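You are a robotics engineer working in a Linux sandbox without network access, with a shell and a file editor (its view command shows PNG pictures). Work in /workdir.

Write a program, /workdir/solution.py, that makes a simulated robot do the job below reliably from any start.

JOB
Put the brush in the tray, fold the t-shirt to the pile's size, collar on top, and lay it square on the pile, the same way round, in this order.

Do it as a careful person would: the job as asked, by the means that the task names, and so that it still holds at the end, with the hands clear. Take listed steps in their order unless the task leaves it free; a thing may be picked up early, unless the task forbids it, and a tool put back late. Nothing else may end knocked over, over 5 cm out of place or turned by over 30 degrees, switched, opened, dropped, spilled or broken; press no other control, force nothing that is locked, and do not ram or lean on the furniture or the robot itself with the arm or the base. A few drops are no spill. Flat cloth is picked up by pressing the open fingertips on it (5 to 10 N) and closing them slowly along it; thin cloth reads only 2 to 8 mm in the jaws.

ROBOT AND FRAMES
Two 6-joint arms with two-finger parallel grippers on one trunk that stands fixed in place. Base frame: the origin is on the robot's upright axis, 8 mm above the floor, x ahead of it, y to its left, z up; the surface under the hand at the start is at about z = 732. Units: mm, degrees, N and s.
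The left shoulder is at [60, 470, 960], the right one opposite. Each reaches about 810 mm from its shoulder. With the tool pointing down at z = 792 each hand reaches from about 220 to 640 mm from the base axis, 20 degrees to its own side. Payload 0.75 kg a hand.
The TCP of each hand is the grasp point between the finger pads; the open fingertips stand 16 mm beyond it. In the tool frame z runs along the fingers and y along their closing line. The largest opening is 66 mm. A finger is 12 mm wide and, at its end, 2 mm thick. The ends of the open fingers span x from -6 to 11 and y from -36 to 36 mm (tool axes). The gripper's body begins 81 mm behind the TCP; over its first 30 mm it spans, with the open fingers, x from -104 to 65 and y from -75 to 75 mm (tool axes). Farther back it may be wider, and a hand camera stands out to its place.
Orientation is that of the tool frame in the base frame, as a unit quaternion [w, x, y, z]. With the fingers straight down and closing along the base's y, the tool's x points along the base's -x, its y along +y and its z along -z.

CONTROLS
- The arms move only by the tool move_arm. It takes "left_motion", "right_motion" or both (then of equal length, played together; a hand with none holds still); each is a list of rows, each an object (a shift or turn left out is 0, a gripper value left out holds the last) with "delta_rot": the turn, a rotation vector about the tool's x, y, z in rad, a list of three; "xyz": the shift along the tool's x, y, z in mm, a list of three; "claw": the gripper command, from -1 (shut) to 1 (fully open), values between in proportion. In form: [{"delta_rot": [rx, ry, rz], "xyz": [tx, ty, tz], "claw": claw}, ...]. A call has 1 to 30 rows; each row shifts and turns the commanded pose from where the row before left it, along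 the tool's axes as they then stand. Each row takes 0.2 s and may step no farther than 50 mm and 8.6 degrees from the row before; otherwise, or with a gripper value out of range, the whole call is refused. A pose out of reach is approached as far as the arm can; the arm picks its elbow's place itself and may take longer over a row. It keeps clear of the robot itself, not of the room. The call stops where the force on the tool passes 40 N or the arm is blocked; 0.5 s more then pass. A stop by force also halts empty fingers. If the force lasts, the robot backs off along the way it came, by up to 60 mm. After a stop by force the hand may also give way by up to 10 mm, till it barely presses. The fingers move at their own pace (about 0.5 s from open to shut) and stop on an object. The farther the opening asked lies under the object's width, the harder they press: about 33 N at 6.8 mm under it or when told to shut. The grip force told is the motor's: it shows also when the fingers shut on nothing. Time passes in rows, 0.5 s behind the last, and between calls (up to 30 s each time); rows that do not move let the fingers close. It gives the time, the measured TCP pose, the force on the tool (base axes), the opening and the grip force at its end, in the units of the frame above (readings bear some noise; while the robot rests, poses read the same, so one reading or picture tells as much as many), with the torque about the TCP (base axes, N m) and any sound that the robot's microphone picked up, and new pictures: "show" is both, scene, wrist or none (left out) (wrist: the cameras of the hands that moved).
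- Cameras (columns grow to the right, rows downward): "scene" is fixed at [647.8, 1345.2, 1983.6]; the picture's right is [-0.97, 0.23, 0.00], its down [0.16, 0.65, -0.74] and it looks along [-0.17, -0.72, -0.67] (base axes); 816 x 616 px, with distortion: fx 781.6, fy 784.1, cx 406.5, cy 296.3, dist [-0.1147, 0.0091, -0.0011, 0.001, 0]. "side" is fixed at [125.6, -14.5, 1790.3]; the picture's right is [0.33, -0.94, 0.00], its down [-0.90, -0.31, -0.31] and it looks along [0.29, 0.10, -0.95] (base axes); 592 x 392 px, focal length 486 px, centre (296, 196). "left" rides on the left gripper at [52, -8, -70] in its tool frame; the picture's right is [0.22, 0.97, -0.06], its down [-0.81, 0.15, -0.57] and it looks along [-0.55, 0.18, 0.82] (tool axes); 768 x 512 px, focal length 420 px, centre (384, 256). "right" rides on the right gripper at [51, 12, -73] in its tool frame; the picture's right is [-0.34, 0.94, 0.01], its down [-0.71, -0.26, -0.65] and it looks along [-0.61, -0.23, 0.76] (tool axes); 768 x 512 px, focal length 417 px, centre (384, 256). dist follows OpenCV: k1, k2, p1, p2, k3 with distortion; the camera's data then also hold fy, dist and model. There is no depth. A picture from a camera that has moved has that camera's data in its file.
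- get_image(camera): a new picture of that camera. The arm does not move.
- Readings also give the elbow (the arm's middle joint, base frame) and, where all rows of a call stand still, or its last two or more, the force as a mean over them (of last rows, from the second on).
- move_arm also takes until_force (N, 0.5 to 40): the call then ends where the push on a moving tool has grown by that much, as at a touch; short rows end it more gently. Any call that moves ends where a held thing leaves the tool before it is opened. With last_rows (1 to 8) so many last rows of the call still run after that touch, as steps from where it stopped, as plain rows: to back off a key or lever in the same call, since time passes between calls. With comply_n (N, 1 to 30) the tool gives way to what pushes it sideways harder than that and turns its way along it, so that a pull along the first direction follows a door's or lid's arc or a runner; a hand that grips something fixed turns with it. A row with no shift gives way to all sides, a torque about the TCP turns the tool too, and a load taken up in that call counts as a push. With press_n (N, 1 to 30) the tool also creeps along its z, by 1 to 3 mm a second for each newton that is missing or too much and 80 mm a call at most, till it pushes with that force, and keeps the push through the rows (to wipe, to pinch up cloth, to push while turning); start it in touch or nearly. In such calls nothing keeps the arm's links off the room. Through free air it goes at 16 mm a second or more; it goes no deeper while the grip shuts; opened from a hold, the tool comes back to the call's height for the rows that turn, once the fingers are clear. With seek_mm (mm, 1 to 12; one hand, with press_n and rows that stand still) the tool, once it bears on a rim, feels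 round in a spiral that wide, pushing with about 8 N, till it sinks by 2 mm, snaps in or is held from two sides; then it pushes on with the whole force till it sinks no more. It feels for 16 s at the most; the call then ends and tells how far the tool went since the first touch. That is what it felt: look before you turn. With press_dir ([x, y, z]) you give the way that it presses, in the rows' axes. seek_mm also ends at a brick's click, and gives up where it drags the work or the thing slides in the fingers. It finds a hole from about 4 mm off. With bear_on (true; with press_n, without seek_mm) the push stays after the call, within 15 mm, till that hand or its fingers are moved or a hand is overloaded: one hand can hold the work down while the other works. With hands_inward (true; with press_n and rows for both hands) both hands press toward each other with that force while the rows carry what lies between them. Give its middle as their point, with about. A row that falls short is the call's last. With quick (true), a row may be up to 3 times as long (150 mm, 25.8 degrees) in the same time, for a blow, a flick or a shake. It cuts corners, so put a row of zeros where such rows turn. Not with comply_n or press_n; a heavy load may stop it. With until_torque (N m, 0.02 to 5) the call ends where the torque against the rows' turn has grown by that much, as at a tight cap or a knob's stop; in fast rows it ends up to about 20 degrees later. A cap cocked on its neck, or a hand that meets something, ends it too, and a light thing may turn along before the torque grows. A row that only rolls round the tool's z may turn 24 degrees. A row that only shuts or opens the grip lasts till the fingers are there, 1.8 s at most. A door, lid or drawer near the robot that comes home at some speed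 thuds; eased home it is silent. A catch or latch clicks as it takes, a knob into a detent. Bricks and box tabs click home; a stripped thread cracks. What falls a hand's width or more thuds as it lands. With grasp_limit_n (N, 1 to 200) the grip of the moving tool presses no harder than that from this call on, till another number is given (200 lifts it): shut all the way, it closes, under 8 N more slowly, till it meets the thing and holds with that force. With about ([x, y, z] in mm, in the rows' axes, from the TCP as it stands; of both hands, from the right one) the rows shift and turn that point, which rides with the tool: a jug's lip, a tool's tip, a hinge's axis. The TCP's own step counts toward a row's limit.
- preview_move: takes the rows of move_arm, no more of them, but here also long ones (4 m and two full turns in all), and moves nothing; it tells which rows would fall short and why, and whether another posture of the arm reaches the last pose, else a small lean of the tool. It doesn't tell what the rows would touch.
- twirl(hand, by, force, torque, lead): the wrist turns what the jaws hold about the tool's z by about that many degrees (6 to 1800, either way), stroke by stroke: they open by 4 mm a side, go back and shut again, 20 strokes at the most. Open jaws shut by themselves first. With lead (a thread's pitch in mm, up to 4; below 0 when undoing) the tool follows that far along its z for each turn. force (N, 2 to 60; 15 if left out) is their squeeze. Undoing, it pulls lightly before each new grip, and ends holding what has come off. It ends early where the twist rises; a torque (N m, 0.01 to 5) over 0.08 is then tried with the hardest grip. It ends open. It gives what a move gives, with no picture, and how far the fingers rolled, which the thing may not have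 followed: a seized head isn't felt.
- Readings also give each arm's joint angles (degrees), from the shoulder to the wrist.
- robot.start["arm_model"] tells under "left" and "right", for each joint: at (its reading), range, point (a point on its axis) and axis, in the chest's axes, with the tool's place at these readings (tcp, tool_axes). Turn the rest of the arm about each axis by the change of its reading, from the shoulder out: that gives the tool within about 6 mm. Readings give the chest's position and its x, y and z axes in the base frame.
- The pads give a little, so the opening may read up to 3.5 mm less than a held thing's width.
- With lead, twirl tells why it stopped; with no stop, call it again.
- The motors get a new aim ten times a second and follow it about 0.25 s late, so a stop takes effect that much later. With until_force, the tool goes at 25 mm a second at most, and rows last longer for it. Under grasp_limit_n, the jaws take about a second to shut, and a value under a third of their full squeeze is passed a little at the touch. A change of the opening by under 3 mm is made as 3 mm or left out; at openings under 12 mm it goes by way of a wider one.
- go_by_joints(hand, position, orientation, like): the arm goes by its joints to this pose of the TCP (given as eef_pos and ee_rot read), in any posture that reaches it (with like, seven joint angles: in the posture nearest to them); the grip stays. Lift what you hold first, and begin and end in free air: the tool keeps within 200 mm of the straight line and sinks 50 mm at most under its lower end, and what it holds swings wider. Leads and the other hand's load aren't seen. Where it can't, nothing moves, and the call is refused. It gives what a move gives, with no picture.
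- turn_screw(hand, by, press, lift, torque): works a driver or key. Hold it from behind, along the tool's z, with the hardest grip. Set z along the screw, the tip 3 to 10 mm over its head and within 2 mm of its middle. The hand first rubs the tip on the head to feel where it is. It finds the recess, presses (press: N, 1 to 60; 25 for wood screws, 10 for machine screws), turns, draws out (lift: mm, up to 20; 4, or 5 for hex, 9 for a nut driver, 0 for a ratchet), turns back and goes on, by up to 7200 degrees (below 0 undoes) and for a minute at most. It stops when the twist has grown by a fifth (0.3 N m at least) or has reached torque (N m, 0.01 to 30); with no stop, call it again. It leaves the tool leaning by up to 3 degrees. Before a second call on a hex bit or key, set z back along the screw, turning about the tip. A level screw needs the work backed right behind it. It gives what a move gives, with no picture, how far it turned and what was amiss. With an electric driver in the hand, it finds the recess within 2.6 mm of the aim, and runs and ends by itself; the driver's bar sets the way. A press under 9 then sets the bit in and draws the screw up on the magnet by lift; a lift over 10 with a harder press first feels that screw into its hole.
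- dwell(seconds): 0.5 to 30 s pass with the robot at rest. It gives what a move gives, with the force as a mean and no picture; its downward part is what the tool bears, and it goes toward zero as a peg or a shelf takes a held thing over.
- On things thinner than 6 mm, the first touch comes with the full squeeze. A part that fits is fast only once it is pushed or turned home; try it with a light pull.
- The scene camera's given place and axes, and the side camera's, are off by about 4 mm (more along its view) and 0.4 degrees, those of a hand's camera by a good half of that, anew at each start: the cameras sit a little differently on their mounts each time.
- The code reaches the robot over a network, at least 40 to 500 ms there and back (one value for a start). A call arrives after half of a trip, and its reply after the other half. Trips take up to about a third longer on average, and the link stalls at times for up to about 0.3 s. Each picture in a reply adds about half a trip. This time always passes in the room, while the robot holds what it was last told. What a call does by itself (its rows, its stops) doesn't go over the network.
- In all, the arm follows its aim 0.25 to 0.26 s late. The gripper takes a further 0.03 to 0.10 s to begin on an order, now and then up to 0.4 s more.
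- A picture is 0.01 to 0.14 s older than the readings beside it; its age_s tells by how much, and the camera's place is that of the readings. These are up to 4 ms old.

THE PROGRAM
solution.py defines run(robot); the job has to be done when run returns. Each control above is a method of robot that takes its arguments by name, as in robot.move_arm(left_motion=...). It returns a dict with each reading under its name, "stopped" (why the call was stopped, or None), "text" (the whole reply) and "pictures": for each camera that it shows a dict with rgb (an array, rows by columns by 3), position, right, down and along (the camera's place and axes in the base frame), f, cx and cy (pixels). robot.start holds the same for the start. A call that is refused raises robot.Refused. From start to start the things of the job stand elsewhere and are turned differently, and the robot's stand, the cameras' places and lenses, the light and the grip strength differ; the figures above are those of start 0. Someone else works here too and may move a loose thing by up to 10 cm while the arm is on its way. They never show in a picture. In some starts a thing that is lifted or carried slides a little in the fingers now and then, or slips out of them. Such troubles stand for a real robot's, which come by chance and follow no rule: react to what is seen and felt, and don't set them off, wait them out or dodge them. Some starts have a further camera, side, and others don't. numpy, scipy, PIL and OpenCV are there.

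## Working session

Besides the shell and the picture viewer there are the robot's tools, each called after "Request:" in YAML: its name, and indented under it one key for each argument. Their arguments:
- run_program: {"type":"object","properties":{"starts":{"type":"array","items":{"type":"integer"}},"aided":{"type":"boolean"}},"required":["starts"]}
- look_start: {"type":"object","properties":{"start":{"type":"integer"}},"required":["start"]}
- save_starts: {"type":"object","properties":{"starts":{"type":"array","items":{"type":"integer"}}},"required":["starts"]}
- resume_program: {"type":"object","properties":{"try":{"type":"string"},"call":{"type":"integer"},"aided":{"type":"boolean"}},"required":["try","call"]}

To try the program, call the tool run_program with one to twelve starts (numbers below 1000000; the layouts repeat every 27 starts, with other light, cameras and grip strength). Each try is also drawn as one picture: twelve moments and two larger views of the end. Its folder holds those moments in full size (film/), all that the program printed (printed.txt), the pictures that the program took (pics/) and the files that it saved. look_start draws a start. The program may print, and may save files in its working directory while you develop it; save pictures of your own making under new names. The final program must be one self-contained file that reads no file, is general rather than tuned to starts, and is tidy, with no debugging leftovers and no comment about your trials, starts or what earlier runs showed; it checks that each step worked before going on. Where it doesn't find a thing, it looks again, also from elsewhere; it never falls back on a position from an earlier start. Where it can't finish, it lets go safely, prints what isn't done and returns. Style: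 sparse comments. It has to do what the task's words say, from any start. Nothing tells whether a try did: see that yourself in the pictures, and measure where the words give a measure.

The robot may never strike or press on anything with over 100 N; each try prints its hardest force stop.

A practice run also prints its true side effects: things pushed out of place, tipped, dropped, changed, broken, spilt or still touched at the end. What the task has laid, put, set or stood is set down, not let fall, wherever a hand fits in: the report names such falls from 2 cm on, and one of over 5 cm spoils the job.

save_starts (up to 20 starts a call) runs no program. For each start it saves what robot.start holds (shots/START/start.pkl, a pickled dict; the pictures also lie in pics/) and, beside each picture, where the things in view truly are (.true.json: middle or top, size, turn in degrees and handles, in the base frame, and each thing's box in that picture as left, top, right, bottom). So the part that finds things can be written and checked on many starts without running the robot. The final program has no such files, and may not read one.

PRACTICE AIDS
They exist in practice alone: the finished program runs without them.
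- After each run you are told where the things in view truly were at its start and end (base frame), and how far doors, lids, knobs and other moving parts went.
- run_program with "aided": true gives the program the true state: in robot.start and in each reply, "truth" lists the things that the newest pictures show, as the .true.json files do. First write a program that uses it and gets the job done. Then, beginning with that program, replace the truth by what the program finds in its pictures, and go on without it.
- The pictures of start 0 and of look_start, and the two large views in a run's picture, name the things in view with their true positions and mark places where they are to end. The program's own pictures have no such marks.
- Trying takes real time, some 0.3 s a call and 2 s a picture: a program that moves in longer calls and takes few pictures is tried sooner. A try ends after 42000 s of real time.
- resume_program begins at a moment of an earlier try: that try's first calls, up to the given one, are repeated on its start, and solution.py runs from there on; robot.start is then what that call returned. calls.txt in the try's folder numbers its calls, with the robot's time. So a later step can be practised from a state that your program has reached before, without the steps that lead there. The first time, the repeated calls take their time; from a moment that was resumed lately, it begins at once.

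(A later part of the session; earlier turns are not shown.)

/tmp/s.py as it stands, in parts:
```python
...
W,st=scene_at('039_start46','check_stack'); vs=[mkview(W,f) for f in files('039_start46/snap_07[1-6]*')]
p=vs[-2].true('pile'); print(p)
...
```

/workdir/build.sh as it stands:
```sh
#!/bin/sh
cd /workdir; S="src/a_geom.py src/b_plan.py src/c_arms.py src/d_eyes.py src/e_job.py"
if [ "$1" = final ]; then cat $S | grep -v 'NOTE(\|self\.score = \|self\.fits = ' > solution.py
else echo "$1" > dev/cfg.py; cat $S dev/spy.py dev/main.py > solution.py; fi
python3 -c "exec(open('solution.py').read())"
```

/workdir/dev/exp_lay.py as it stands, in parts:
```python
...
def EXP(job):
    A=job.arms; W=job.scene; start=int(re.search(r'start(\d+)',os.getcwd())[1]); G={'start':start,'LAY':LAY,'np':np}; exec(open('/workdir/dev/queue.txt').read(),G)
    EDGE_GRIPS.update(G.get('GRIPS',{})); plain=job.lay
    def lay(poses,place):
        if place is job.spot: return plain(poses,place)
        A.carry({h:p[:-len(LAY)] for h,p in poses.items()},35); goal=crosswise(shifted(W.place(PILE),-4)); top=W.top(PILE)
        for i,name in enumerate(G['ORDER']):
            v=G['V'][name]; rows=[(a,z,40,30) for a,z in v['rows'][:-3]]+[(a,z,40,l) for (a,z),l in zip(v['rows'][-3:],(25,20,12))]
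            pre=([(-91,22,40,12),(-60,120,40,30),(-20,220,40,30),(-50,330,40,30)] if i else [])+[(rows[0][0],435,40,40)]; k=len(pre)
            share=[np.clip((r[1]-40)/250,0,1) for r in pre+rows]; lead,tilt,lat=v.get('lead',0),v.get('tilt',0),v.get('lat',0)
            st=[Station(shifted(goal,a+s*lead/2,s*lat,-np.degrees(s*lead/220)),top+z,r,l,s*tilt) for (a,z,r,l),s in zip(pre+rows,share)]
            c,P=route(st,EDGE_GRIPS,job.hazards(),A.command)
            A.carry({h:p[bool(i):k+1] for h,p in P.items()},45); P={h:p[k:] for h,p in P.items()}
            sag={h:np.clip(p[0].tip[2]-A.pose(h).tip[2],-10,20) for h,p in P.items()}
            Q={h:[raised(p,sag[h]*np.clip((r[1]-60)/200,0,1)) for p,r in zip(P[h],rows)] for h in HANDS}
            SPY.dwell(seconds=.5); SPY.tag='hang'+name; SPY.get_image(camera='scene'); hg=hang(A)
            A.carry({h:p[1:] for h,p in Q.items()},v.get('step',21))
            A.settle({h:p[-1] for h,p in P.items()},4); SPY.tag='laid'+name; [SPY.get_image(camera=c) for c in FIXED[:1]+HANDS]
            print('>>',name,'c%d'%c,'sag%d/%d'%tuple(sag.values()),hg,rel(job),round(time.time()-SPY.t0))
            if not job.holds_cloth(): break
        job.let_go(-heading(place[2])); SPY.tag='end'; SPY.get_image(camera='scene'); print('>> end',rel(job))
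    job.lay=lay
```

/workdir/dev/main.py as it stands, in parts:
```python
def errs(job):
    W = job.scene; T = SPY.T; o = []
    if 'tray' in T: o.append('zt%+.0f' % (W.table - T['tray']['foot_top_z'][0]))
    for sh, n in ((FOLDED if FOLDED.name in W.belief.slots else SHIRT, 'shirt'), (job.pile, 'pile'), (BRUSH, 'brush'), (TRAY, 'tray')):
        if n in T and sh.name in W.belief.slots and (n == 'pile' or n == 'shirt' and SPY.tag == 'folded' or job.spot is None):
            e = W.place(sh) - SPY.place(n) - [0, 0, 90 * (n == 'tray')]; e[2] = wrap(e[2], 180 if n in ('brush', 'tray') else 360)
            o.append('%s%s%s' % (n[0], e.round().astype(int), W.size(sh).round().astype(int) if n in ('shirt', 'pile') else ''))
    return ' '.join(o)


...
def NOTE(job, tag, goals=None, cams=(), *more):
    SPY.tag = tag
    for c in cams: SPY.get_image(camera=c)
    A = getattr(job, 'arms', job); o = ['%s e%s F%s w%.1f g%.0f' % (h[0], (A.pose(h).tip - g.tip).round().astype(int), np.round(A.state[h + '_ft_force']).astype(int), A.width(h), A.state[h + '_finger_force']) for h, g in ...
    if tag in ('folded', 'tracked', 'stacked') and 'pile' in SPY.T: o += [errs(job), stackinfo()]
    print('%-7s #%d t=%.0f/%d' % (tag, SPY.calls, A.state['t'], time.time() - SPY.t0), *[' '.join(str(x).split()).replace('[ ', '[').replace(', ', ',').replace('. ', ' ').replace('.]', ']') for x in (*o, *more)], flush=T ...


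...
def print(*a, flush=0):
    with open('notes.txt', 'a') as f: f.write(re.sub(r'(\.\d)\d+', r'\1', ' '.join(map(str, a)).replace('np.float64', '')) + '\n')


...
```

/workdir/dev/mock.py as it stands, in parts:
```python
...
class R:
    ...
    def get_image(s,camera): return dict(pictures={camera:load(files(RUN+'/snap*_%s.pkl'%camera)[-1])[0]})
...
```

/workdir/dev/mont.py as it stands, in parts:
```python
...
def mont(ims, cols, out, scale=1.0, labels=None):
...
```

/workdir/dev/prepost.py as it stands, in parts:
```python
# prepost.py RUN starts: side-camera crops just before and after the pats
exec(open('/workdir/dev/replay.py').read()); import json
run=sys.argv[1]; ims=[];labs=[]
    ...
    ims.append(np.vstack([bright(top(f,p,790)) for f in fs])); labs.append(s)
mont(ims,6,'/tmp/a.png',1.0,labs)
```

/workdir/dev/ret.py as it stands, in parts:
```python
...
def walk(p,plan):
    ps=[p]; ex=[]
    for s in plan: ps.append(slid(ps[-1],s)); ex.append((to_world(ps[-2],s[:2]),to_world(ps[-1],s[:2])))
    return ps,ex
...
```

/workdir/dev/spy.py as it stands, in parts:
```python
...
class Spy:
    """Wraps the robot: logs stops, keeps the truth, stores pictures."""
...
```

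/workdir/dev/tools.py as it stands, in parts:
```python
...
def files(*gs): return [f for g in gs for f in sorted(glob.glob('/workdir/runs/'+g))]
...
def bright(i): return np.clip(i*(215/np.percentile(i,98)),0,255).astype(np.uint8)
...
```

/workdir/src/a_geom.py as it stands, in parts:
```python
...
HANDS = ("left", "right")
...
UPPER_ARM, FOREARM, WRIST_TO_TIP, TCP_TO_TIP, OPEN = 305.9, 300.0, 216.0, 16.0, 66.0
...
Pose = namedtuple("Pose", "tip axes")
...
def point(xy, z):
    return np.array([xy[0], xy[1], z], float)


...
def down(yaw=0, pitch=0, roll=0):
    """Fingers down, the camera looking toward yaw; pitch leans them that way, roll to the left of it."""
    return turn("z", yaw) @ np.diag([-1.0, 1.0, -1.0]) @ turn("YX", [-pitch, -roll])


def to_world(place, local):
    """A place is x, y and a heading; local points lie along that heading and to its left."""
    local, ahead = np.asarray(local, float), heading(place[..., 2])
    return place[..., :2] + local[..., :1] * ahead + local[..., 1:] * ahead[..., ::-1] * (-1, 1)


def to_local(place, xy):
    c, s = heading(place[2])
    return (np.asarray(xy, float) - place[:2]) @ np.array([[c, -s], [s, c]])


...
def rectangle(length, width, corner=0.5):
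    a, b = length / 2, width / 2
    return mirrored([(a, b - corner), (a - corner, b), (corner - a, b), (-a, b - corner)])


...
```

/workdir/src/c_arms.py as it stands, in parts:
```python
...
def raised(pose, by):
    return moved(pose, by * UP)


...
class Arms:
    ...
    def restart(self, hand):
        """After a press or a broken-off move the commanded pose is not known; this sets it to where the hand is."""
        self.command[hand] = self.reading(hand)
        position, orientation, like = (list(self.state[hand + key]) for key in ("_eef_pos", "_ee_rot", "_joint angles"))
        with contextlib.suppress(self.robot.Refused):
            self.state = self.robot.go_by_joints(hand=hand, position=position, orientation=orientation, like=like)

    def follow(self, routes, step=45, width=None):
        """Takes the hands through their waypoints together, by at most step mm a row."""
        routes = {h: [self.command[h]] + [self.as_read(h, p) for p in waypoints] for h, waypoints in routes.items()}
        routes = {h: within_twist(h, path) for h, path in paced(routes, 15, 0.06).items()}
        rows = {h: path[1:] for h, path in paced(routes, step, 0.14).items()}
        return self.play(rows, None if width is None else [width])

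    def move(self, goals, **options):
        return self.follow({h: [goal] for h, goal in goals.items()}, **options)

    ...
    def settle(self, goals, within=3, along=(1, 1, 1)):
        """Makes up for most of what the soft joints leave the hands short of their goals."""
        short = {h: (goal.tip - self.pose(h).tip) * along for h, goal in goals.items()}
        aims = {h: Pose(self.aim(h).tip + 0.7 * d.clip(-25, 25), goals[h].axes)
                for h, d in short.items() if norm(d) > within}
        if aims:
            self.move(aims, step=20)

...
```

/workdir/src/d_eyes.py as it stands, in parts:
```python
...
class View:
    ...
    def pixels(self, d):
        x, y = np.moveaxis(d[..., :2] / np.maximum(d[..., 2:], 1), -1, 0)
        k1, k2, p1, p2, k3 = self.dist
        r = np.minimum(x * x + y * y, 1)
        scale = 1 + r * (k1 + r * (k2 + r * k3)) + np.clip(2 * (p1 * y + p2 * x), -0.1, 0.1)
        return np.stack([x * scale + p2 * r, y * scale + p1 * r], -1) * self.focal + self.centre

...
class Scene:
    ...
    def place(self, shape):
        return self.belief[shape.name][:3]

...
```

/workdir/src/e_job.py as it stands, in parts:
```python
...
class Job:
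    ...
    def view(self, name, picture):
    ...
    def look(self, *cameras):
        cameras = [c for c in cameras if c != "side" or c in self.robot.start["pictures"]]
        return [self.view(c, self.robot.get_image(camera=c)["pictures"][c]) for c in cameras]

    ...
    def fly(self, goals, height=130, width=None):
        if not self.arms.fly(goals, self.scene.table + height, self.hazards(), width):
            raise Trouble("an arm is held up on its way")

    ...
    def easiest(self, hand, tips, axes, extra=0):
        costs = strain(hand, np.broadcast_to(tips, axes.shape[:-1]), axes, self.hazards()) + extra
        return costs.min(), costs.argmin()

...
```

```bash
cd /workdir && cat > dev/smooth.py <<'EOF'


def run(robot):
    S = Spy(robot); job = Job(S); A = job.arms; W = job.scene
    S.start = dict(robot.start, pictures={'side': 0})
    for h in HANDS: A.restart(h)
    job.look('right', 'scene', 'side'); T = S.T
    zt = T['pile']['foot_top_z'][1]; W.belief.mean[W.belief.slots['table']] = zt - 42; place = S.place('pile')
    L = np.stack(np.meshgrid(np.arange(200, -200, -1.), np.arange(170, -170, -1.), indexing='ij'), -1); n = [0]

    def state(tag):
        job.fly({'right': Pose(np.array([330, -470, zt + 150]), down(30))})
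        v = job.view('side', c := S.get_image(camera='side')['pictures']['side']); s = T['shirt']; p = S.place('pile')
        px = v.pixels((np.insert(to_world(p, L), 2, zt + 20, -1) - v.position) @ v.axes).astype(np.float32)
        cv2.imwrite('st_%d.png' % n[0], cv2.remap(c['rgb'][:, :, ::-1].copy(), px, None, cv2.INTER_CUBIC)); n[0] += 1
        f = lambda q: [*to_local(p, q[:2]).round().astype(int).tolist(), int(q[2] - zt)]
        print('ST', tag, str(sorted(map(f, s['corners']), key=lambda q: (q[1] > 0, q[0] > 0))).replace(' ', ''), 'top', s['top_z'] - zt, 'mid', f(s['centre']), 'nk', f(s['neck']), 'size', s.get('size'), 'pile', p.round())

    def stroke(pts, yaw=90, width=OPEN, step=10):
        tips = [point(to_world(place, p[:2]), zt + p[2]) for p in pts]
        axes = np.array([down(place[2] + yaw + f) for f in (0, 180)]); ax = axes[job.easiest('right', tips[-1], axes)[1]]
        path = [Pose(t, ax) for t in tips]; above = Pose(point(tips[0], zt + 70), ax)
        job.fly({'right': above}, 110, width); A.settle({'right': above}, 3)
        A.follow({'right': path}, step); NOTE(job, 'end', {'right': path[-1]}); A.move({'right': raised(path[-1], 60)}, step=15)
        state(pts)
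    state('before')
    exec(open('/workdir/dev/queue.txt').read())
EOF
cat > dev/queue.txt <<'EOF'
stroke([(-95,10,26),(-95,115,26)],width=50)
stroke([(-95,10,19),(-95,115,19)],width=50)
stroke([(-95,40,12),(-95,70,12)],width=50)
EOF
cat > dev/bs.sh <<'EOF'
cd /workdir; cat src/a_geom.py src/b_plan.py src/c_arms.py src/d_eyes.py src/e_job.py dev/spy.py dev/main.py dev/smooth.py > solution.py; python3 -c "exec(open('solution.py').read())"
EOF
cat > dev/st.py <<'EOF'
exec(open('/workdir/dev/replay.py').read())
ims=[];labs=[]
for f in files(*[a+'/st_*.png' for a in sys.argv[2:]]):
    im=bright(cv2.imread(f))
    for g,col in ((0,(0,255,0)),(15,(0,0,255))): cv2.rectangle(im,(170-117-g,200-151-g),(170+117+g,200+151+g),col,1)
    ims.append(im); labs.append(f.split('/')[-2].replace('start','')+f[-6:-4])
mont(ims,int(sys.argv[1]),'/tmp/a.png',0.85,labs)
EOF
sh dev/bs.sh
```

```text
(no output)
```

Request:
resume_program:
  try: "061_start253"
  call: 173
  aided: true

```text
start 253: the program ran to its end; ended at 269 s after 25 calls; force stops 0; side effects: tee pile was pushed out of place; picture: runs/062_start253/film.png
truly, at the start (base frame, mm): brush middle [669.0, -159.0, 761.0], turned 153.0 degrees; tray top [251.0, 372.0, 747.0], turned -89.0 degrees; blue work t-shirt middle [393.0, 45.0, 746.0], its own corners (two of the hem, then the upper outer ends) [[254.0, -172.0, 744.0], [244.0, 256.0, 744.0], [351.0, 364.0, 745.0], [366.0, -274.0, 745.0]], the middle of its top edge [244.0, 42.0, 750.0], 59% lying open; tray middle [251.0, 372.0, 755.0], turned -89.0 degrees
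truly, at the end (base frame, mm): brush middle [252.0, 364.0, 766.0], turned 1.0 degrees; tray top [251.0, 372.0, 747.0], turned -89.0 degrees; blue work t-shirt middle [488.0, -190.0, 790.0], its own corners (two of the hem, then the upper outer ends) [[403.0, -283.0, 786.0], [390.0, -277.0, 786.0], [530.0, -249.0, 798.0], [398.0, -202.0, 786.0]], the middle of its top edge [414.0, -314.0, 789.0], 23% lying open; tray middle [251.0, 372.0, 755.0], turned -89.0 degrees; folded blue work t-shirt middle [407.0, -210.0, 774.0], turned 176.0 degrees; folded blue work t-shirt middle [390.0, -222.0, 752.0], turned 173.0 degrees; glasses case middle [602.0, -506.0, 760.0], turned -71.0 degrees; glasses case middle [707.0, -528.0, 760.0], turned -92.0 degrees
```

```bash
cd /workdir && cut -c1-240 runs/062_start253/notes.txt; python3 dev/st.py 4 062_start253
```

```text
ST before [[-151,-105,19],[116,-117,25],[-144,82,38],[128,122,7]] top 55.0 mid [-11, -1, 14] nk [136, -9, 1] size None pile [ 407. -210.  -94.]
end     #10 t=244/58 r e[-8 0 -10] F[-15 -9 2] w49.6 g0
ST [(-95, 10, 26), (-95, 115, 26)] [[-175,-37,12],[85,-102,19],[-131,144,11],[133,127,3]] top 37.0 mid [-17, 30, 12] nk [127, 2, 2] size None pile [ 407. -210.  -94.]
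end     #16 t=255/139 r e[-9 1 -11] F[-16 -9 3] w49.6 g0
ST [(-95, 10, 19), (-95, 115, 19)] [[43,-76,24],[-190,48,7],[-118,191,-26],[143,126,-2]] top 32.0 mid [-22, 71, 6] nk [110, 14, 4] size None pile [ 407. -210.  -94.]
end     #22 t=265/198 r e[-12 5 -6] F[-14 -8 7] w49.6 g0
ST [(-95, 40, 12), (-95, 70, 12)] [[29,-70,23],[-193,64,-5],[-114,202,-34],[144,125,-2]] top 32.0 mid [-26, 79, 5] nk [103, 14, 4] size None pile [ 407. -210.  -94.]
```

View /tmp/a.png

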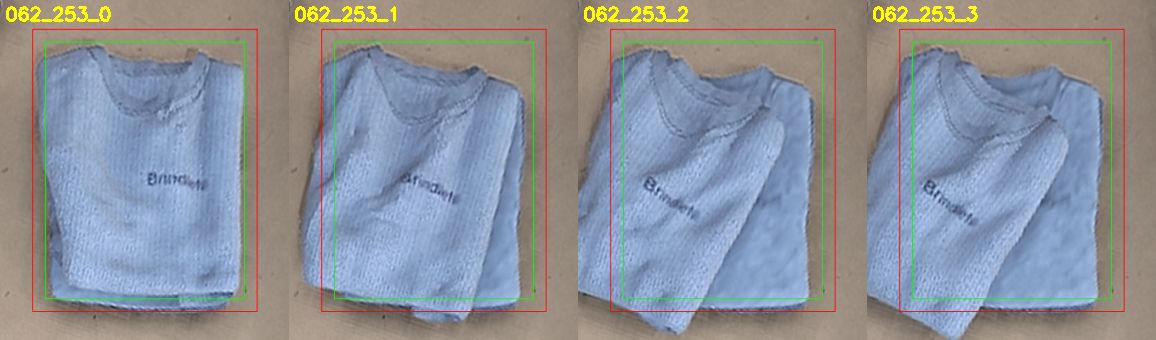

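```bash
cd /workdir && cat > dev/queue.txt <<'EOF'
stroke([(-105,0,42),(-105,60,50),(-105,115,50)],width=50)
stroke([(-105,0,36),(-105,60,44),(-105,115,44)],width=50)
stroke([(-115,70,14)],yaw=0,width=44)
stroke([(-115,-65,14)],yaw=0,width=44)
EOF
```

```text
(no output)
```

Request:
resume_program:
  try: "061_start253"
  call: 173
  aided: true

```text
start 253: the program ran to its end; ended at 284 s after 31 calls; force stops 0; side effects: tee pile was pushed out of place; picture: runs/063_start253/film.png
truly, at the start (base frame, mm): brush middle [669.0, -159.0, 761.0], turned 153.0 degrees; tray top [251.0, 372.0, 747.0], turned -89.0 degrees; blue work t-shirt middle [393.0, 45.0, 746.0], its own corners (two of the hem, then the upper outer ends) [[254.0, -172.0, 744.0], [244.0, 256.0, 744.0], [351.0, 364.0, 745.0], [366.0, -274.0, 745.0]], the middle of its top edge [244.0, 42.0, 750.0], 59% lying open; tray middle [251.0, 372.0, 755.0], turned -89.0 degrees
truly, at the end (base frame, mm): brush middle [252.0, 364.0, 766.0], turned 1.0 degrees; tray top [251.0, 372.0, 747.0], turned -89.0 degrees; blue work t-shirt middle [410.0, -199.0, 798.0], its own corners (two of the hem, then the upper outer ends) [[389.0, -323.0, 786.0], [355.0, -323.0, 786.0], [469.0, -232.0, 803.0], [352.0, -242.0, 786.0]], the middle of its top edge [392.0, -345.0, 786.0], 27% lying open; tray middle [251.0, 372.0, 755.0], turned -89.0 degrees; folded blue work t-shirt middle [407.0, -210.0, 774.0], turned 176.0 degrees; folded blue work t-shirt middle [390.0, -222.0, 752.0], turned 173.0 degrees; glasses case middle [602.0, -506.0, 760.0], turned -71.0 degrees; glasses case middle [707.0, -528.0, 760.0], turned -92.0 degrees
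```

```bash
cd /workdir && cut -c1-240 runs/063_start253/notes.txt; python3 dev/st.py 5 063_start253
```

```text
ST before [[-151,-105,19],[116,-117,25],[-144,82,38],[128,122,7]] top 55.0 mid [-11, -1, 14] nk [136, -9, 1] size None pile [ 407. -210.  -94.]
end     #10 t=244/41 r e[-6 0 -11] F[-16 -10 0] w49.6 g0
ST [(-105, 0, 42), (-105, 60, 50), (-105, 115, 50)] [[-152,-102,17],[115,-116,25],[-143,87,35],[128,123,3]] top 50.0 mid [-11, 1, 14] nk [136, -8, 1] size None pile [ 407. -210.  -94.]
end     #16 t=255/106 r e[-7 -1 -13] F[-16 -11 1] w49.6 g0
ST [(-105, 0, 36), (-105, 60, 44), (-105, 115, 44)] [[-154,-98,17],[115,-114,26],[-142,92,29],[132,119,9]] top 45.0 mid [-11, 3, 13] nk [136, -6, 1] size None pile [ 407. -210.  -94.]
end     #22 t=266/145 r e[0 -2 -4] F[1 1 5] w43.6 g0
ST [(-115, 70, 14)] [[-155,-98,17],[115,-114,26],[-140,90,21],[132,119,10]] top 44.0 mid [-11, 2, 13] nk [136, -6, 1] size None pile [ 407. -210.  -94.]
end     #28 t=278/191 r e[1 -2 -4] F[1 0 4] w43.6 g0
ST [(-115, -65, 14)] [[-152,-103,10],[115,-114,25],[-141,89,20],[132,119,10]] top 44.0 mid [-11, 2, 13] nk [136, -6, 1] size None pile [ 407. -210.  -94.]
```

View /tmp/a.png

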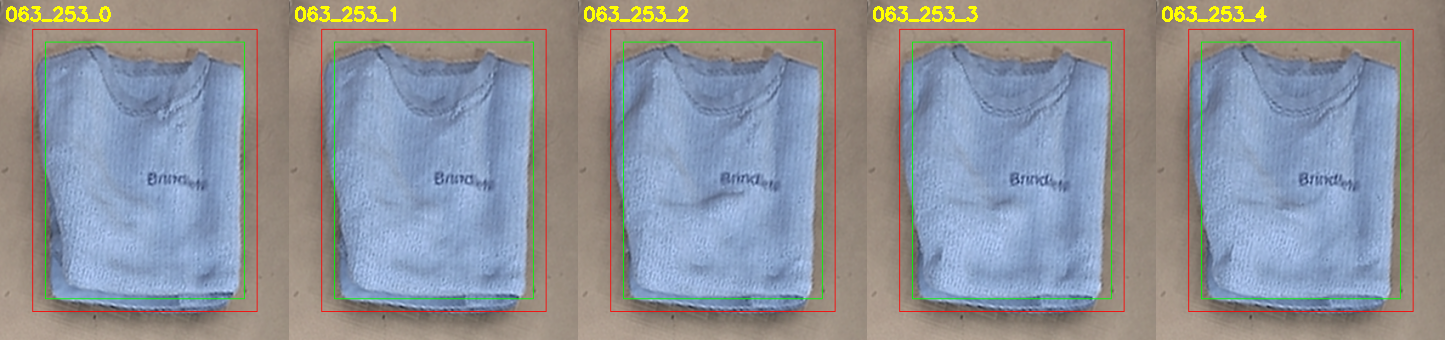

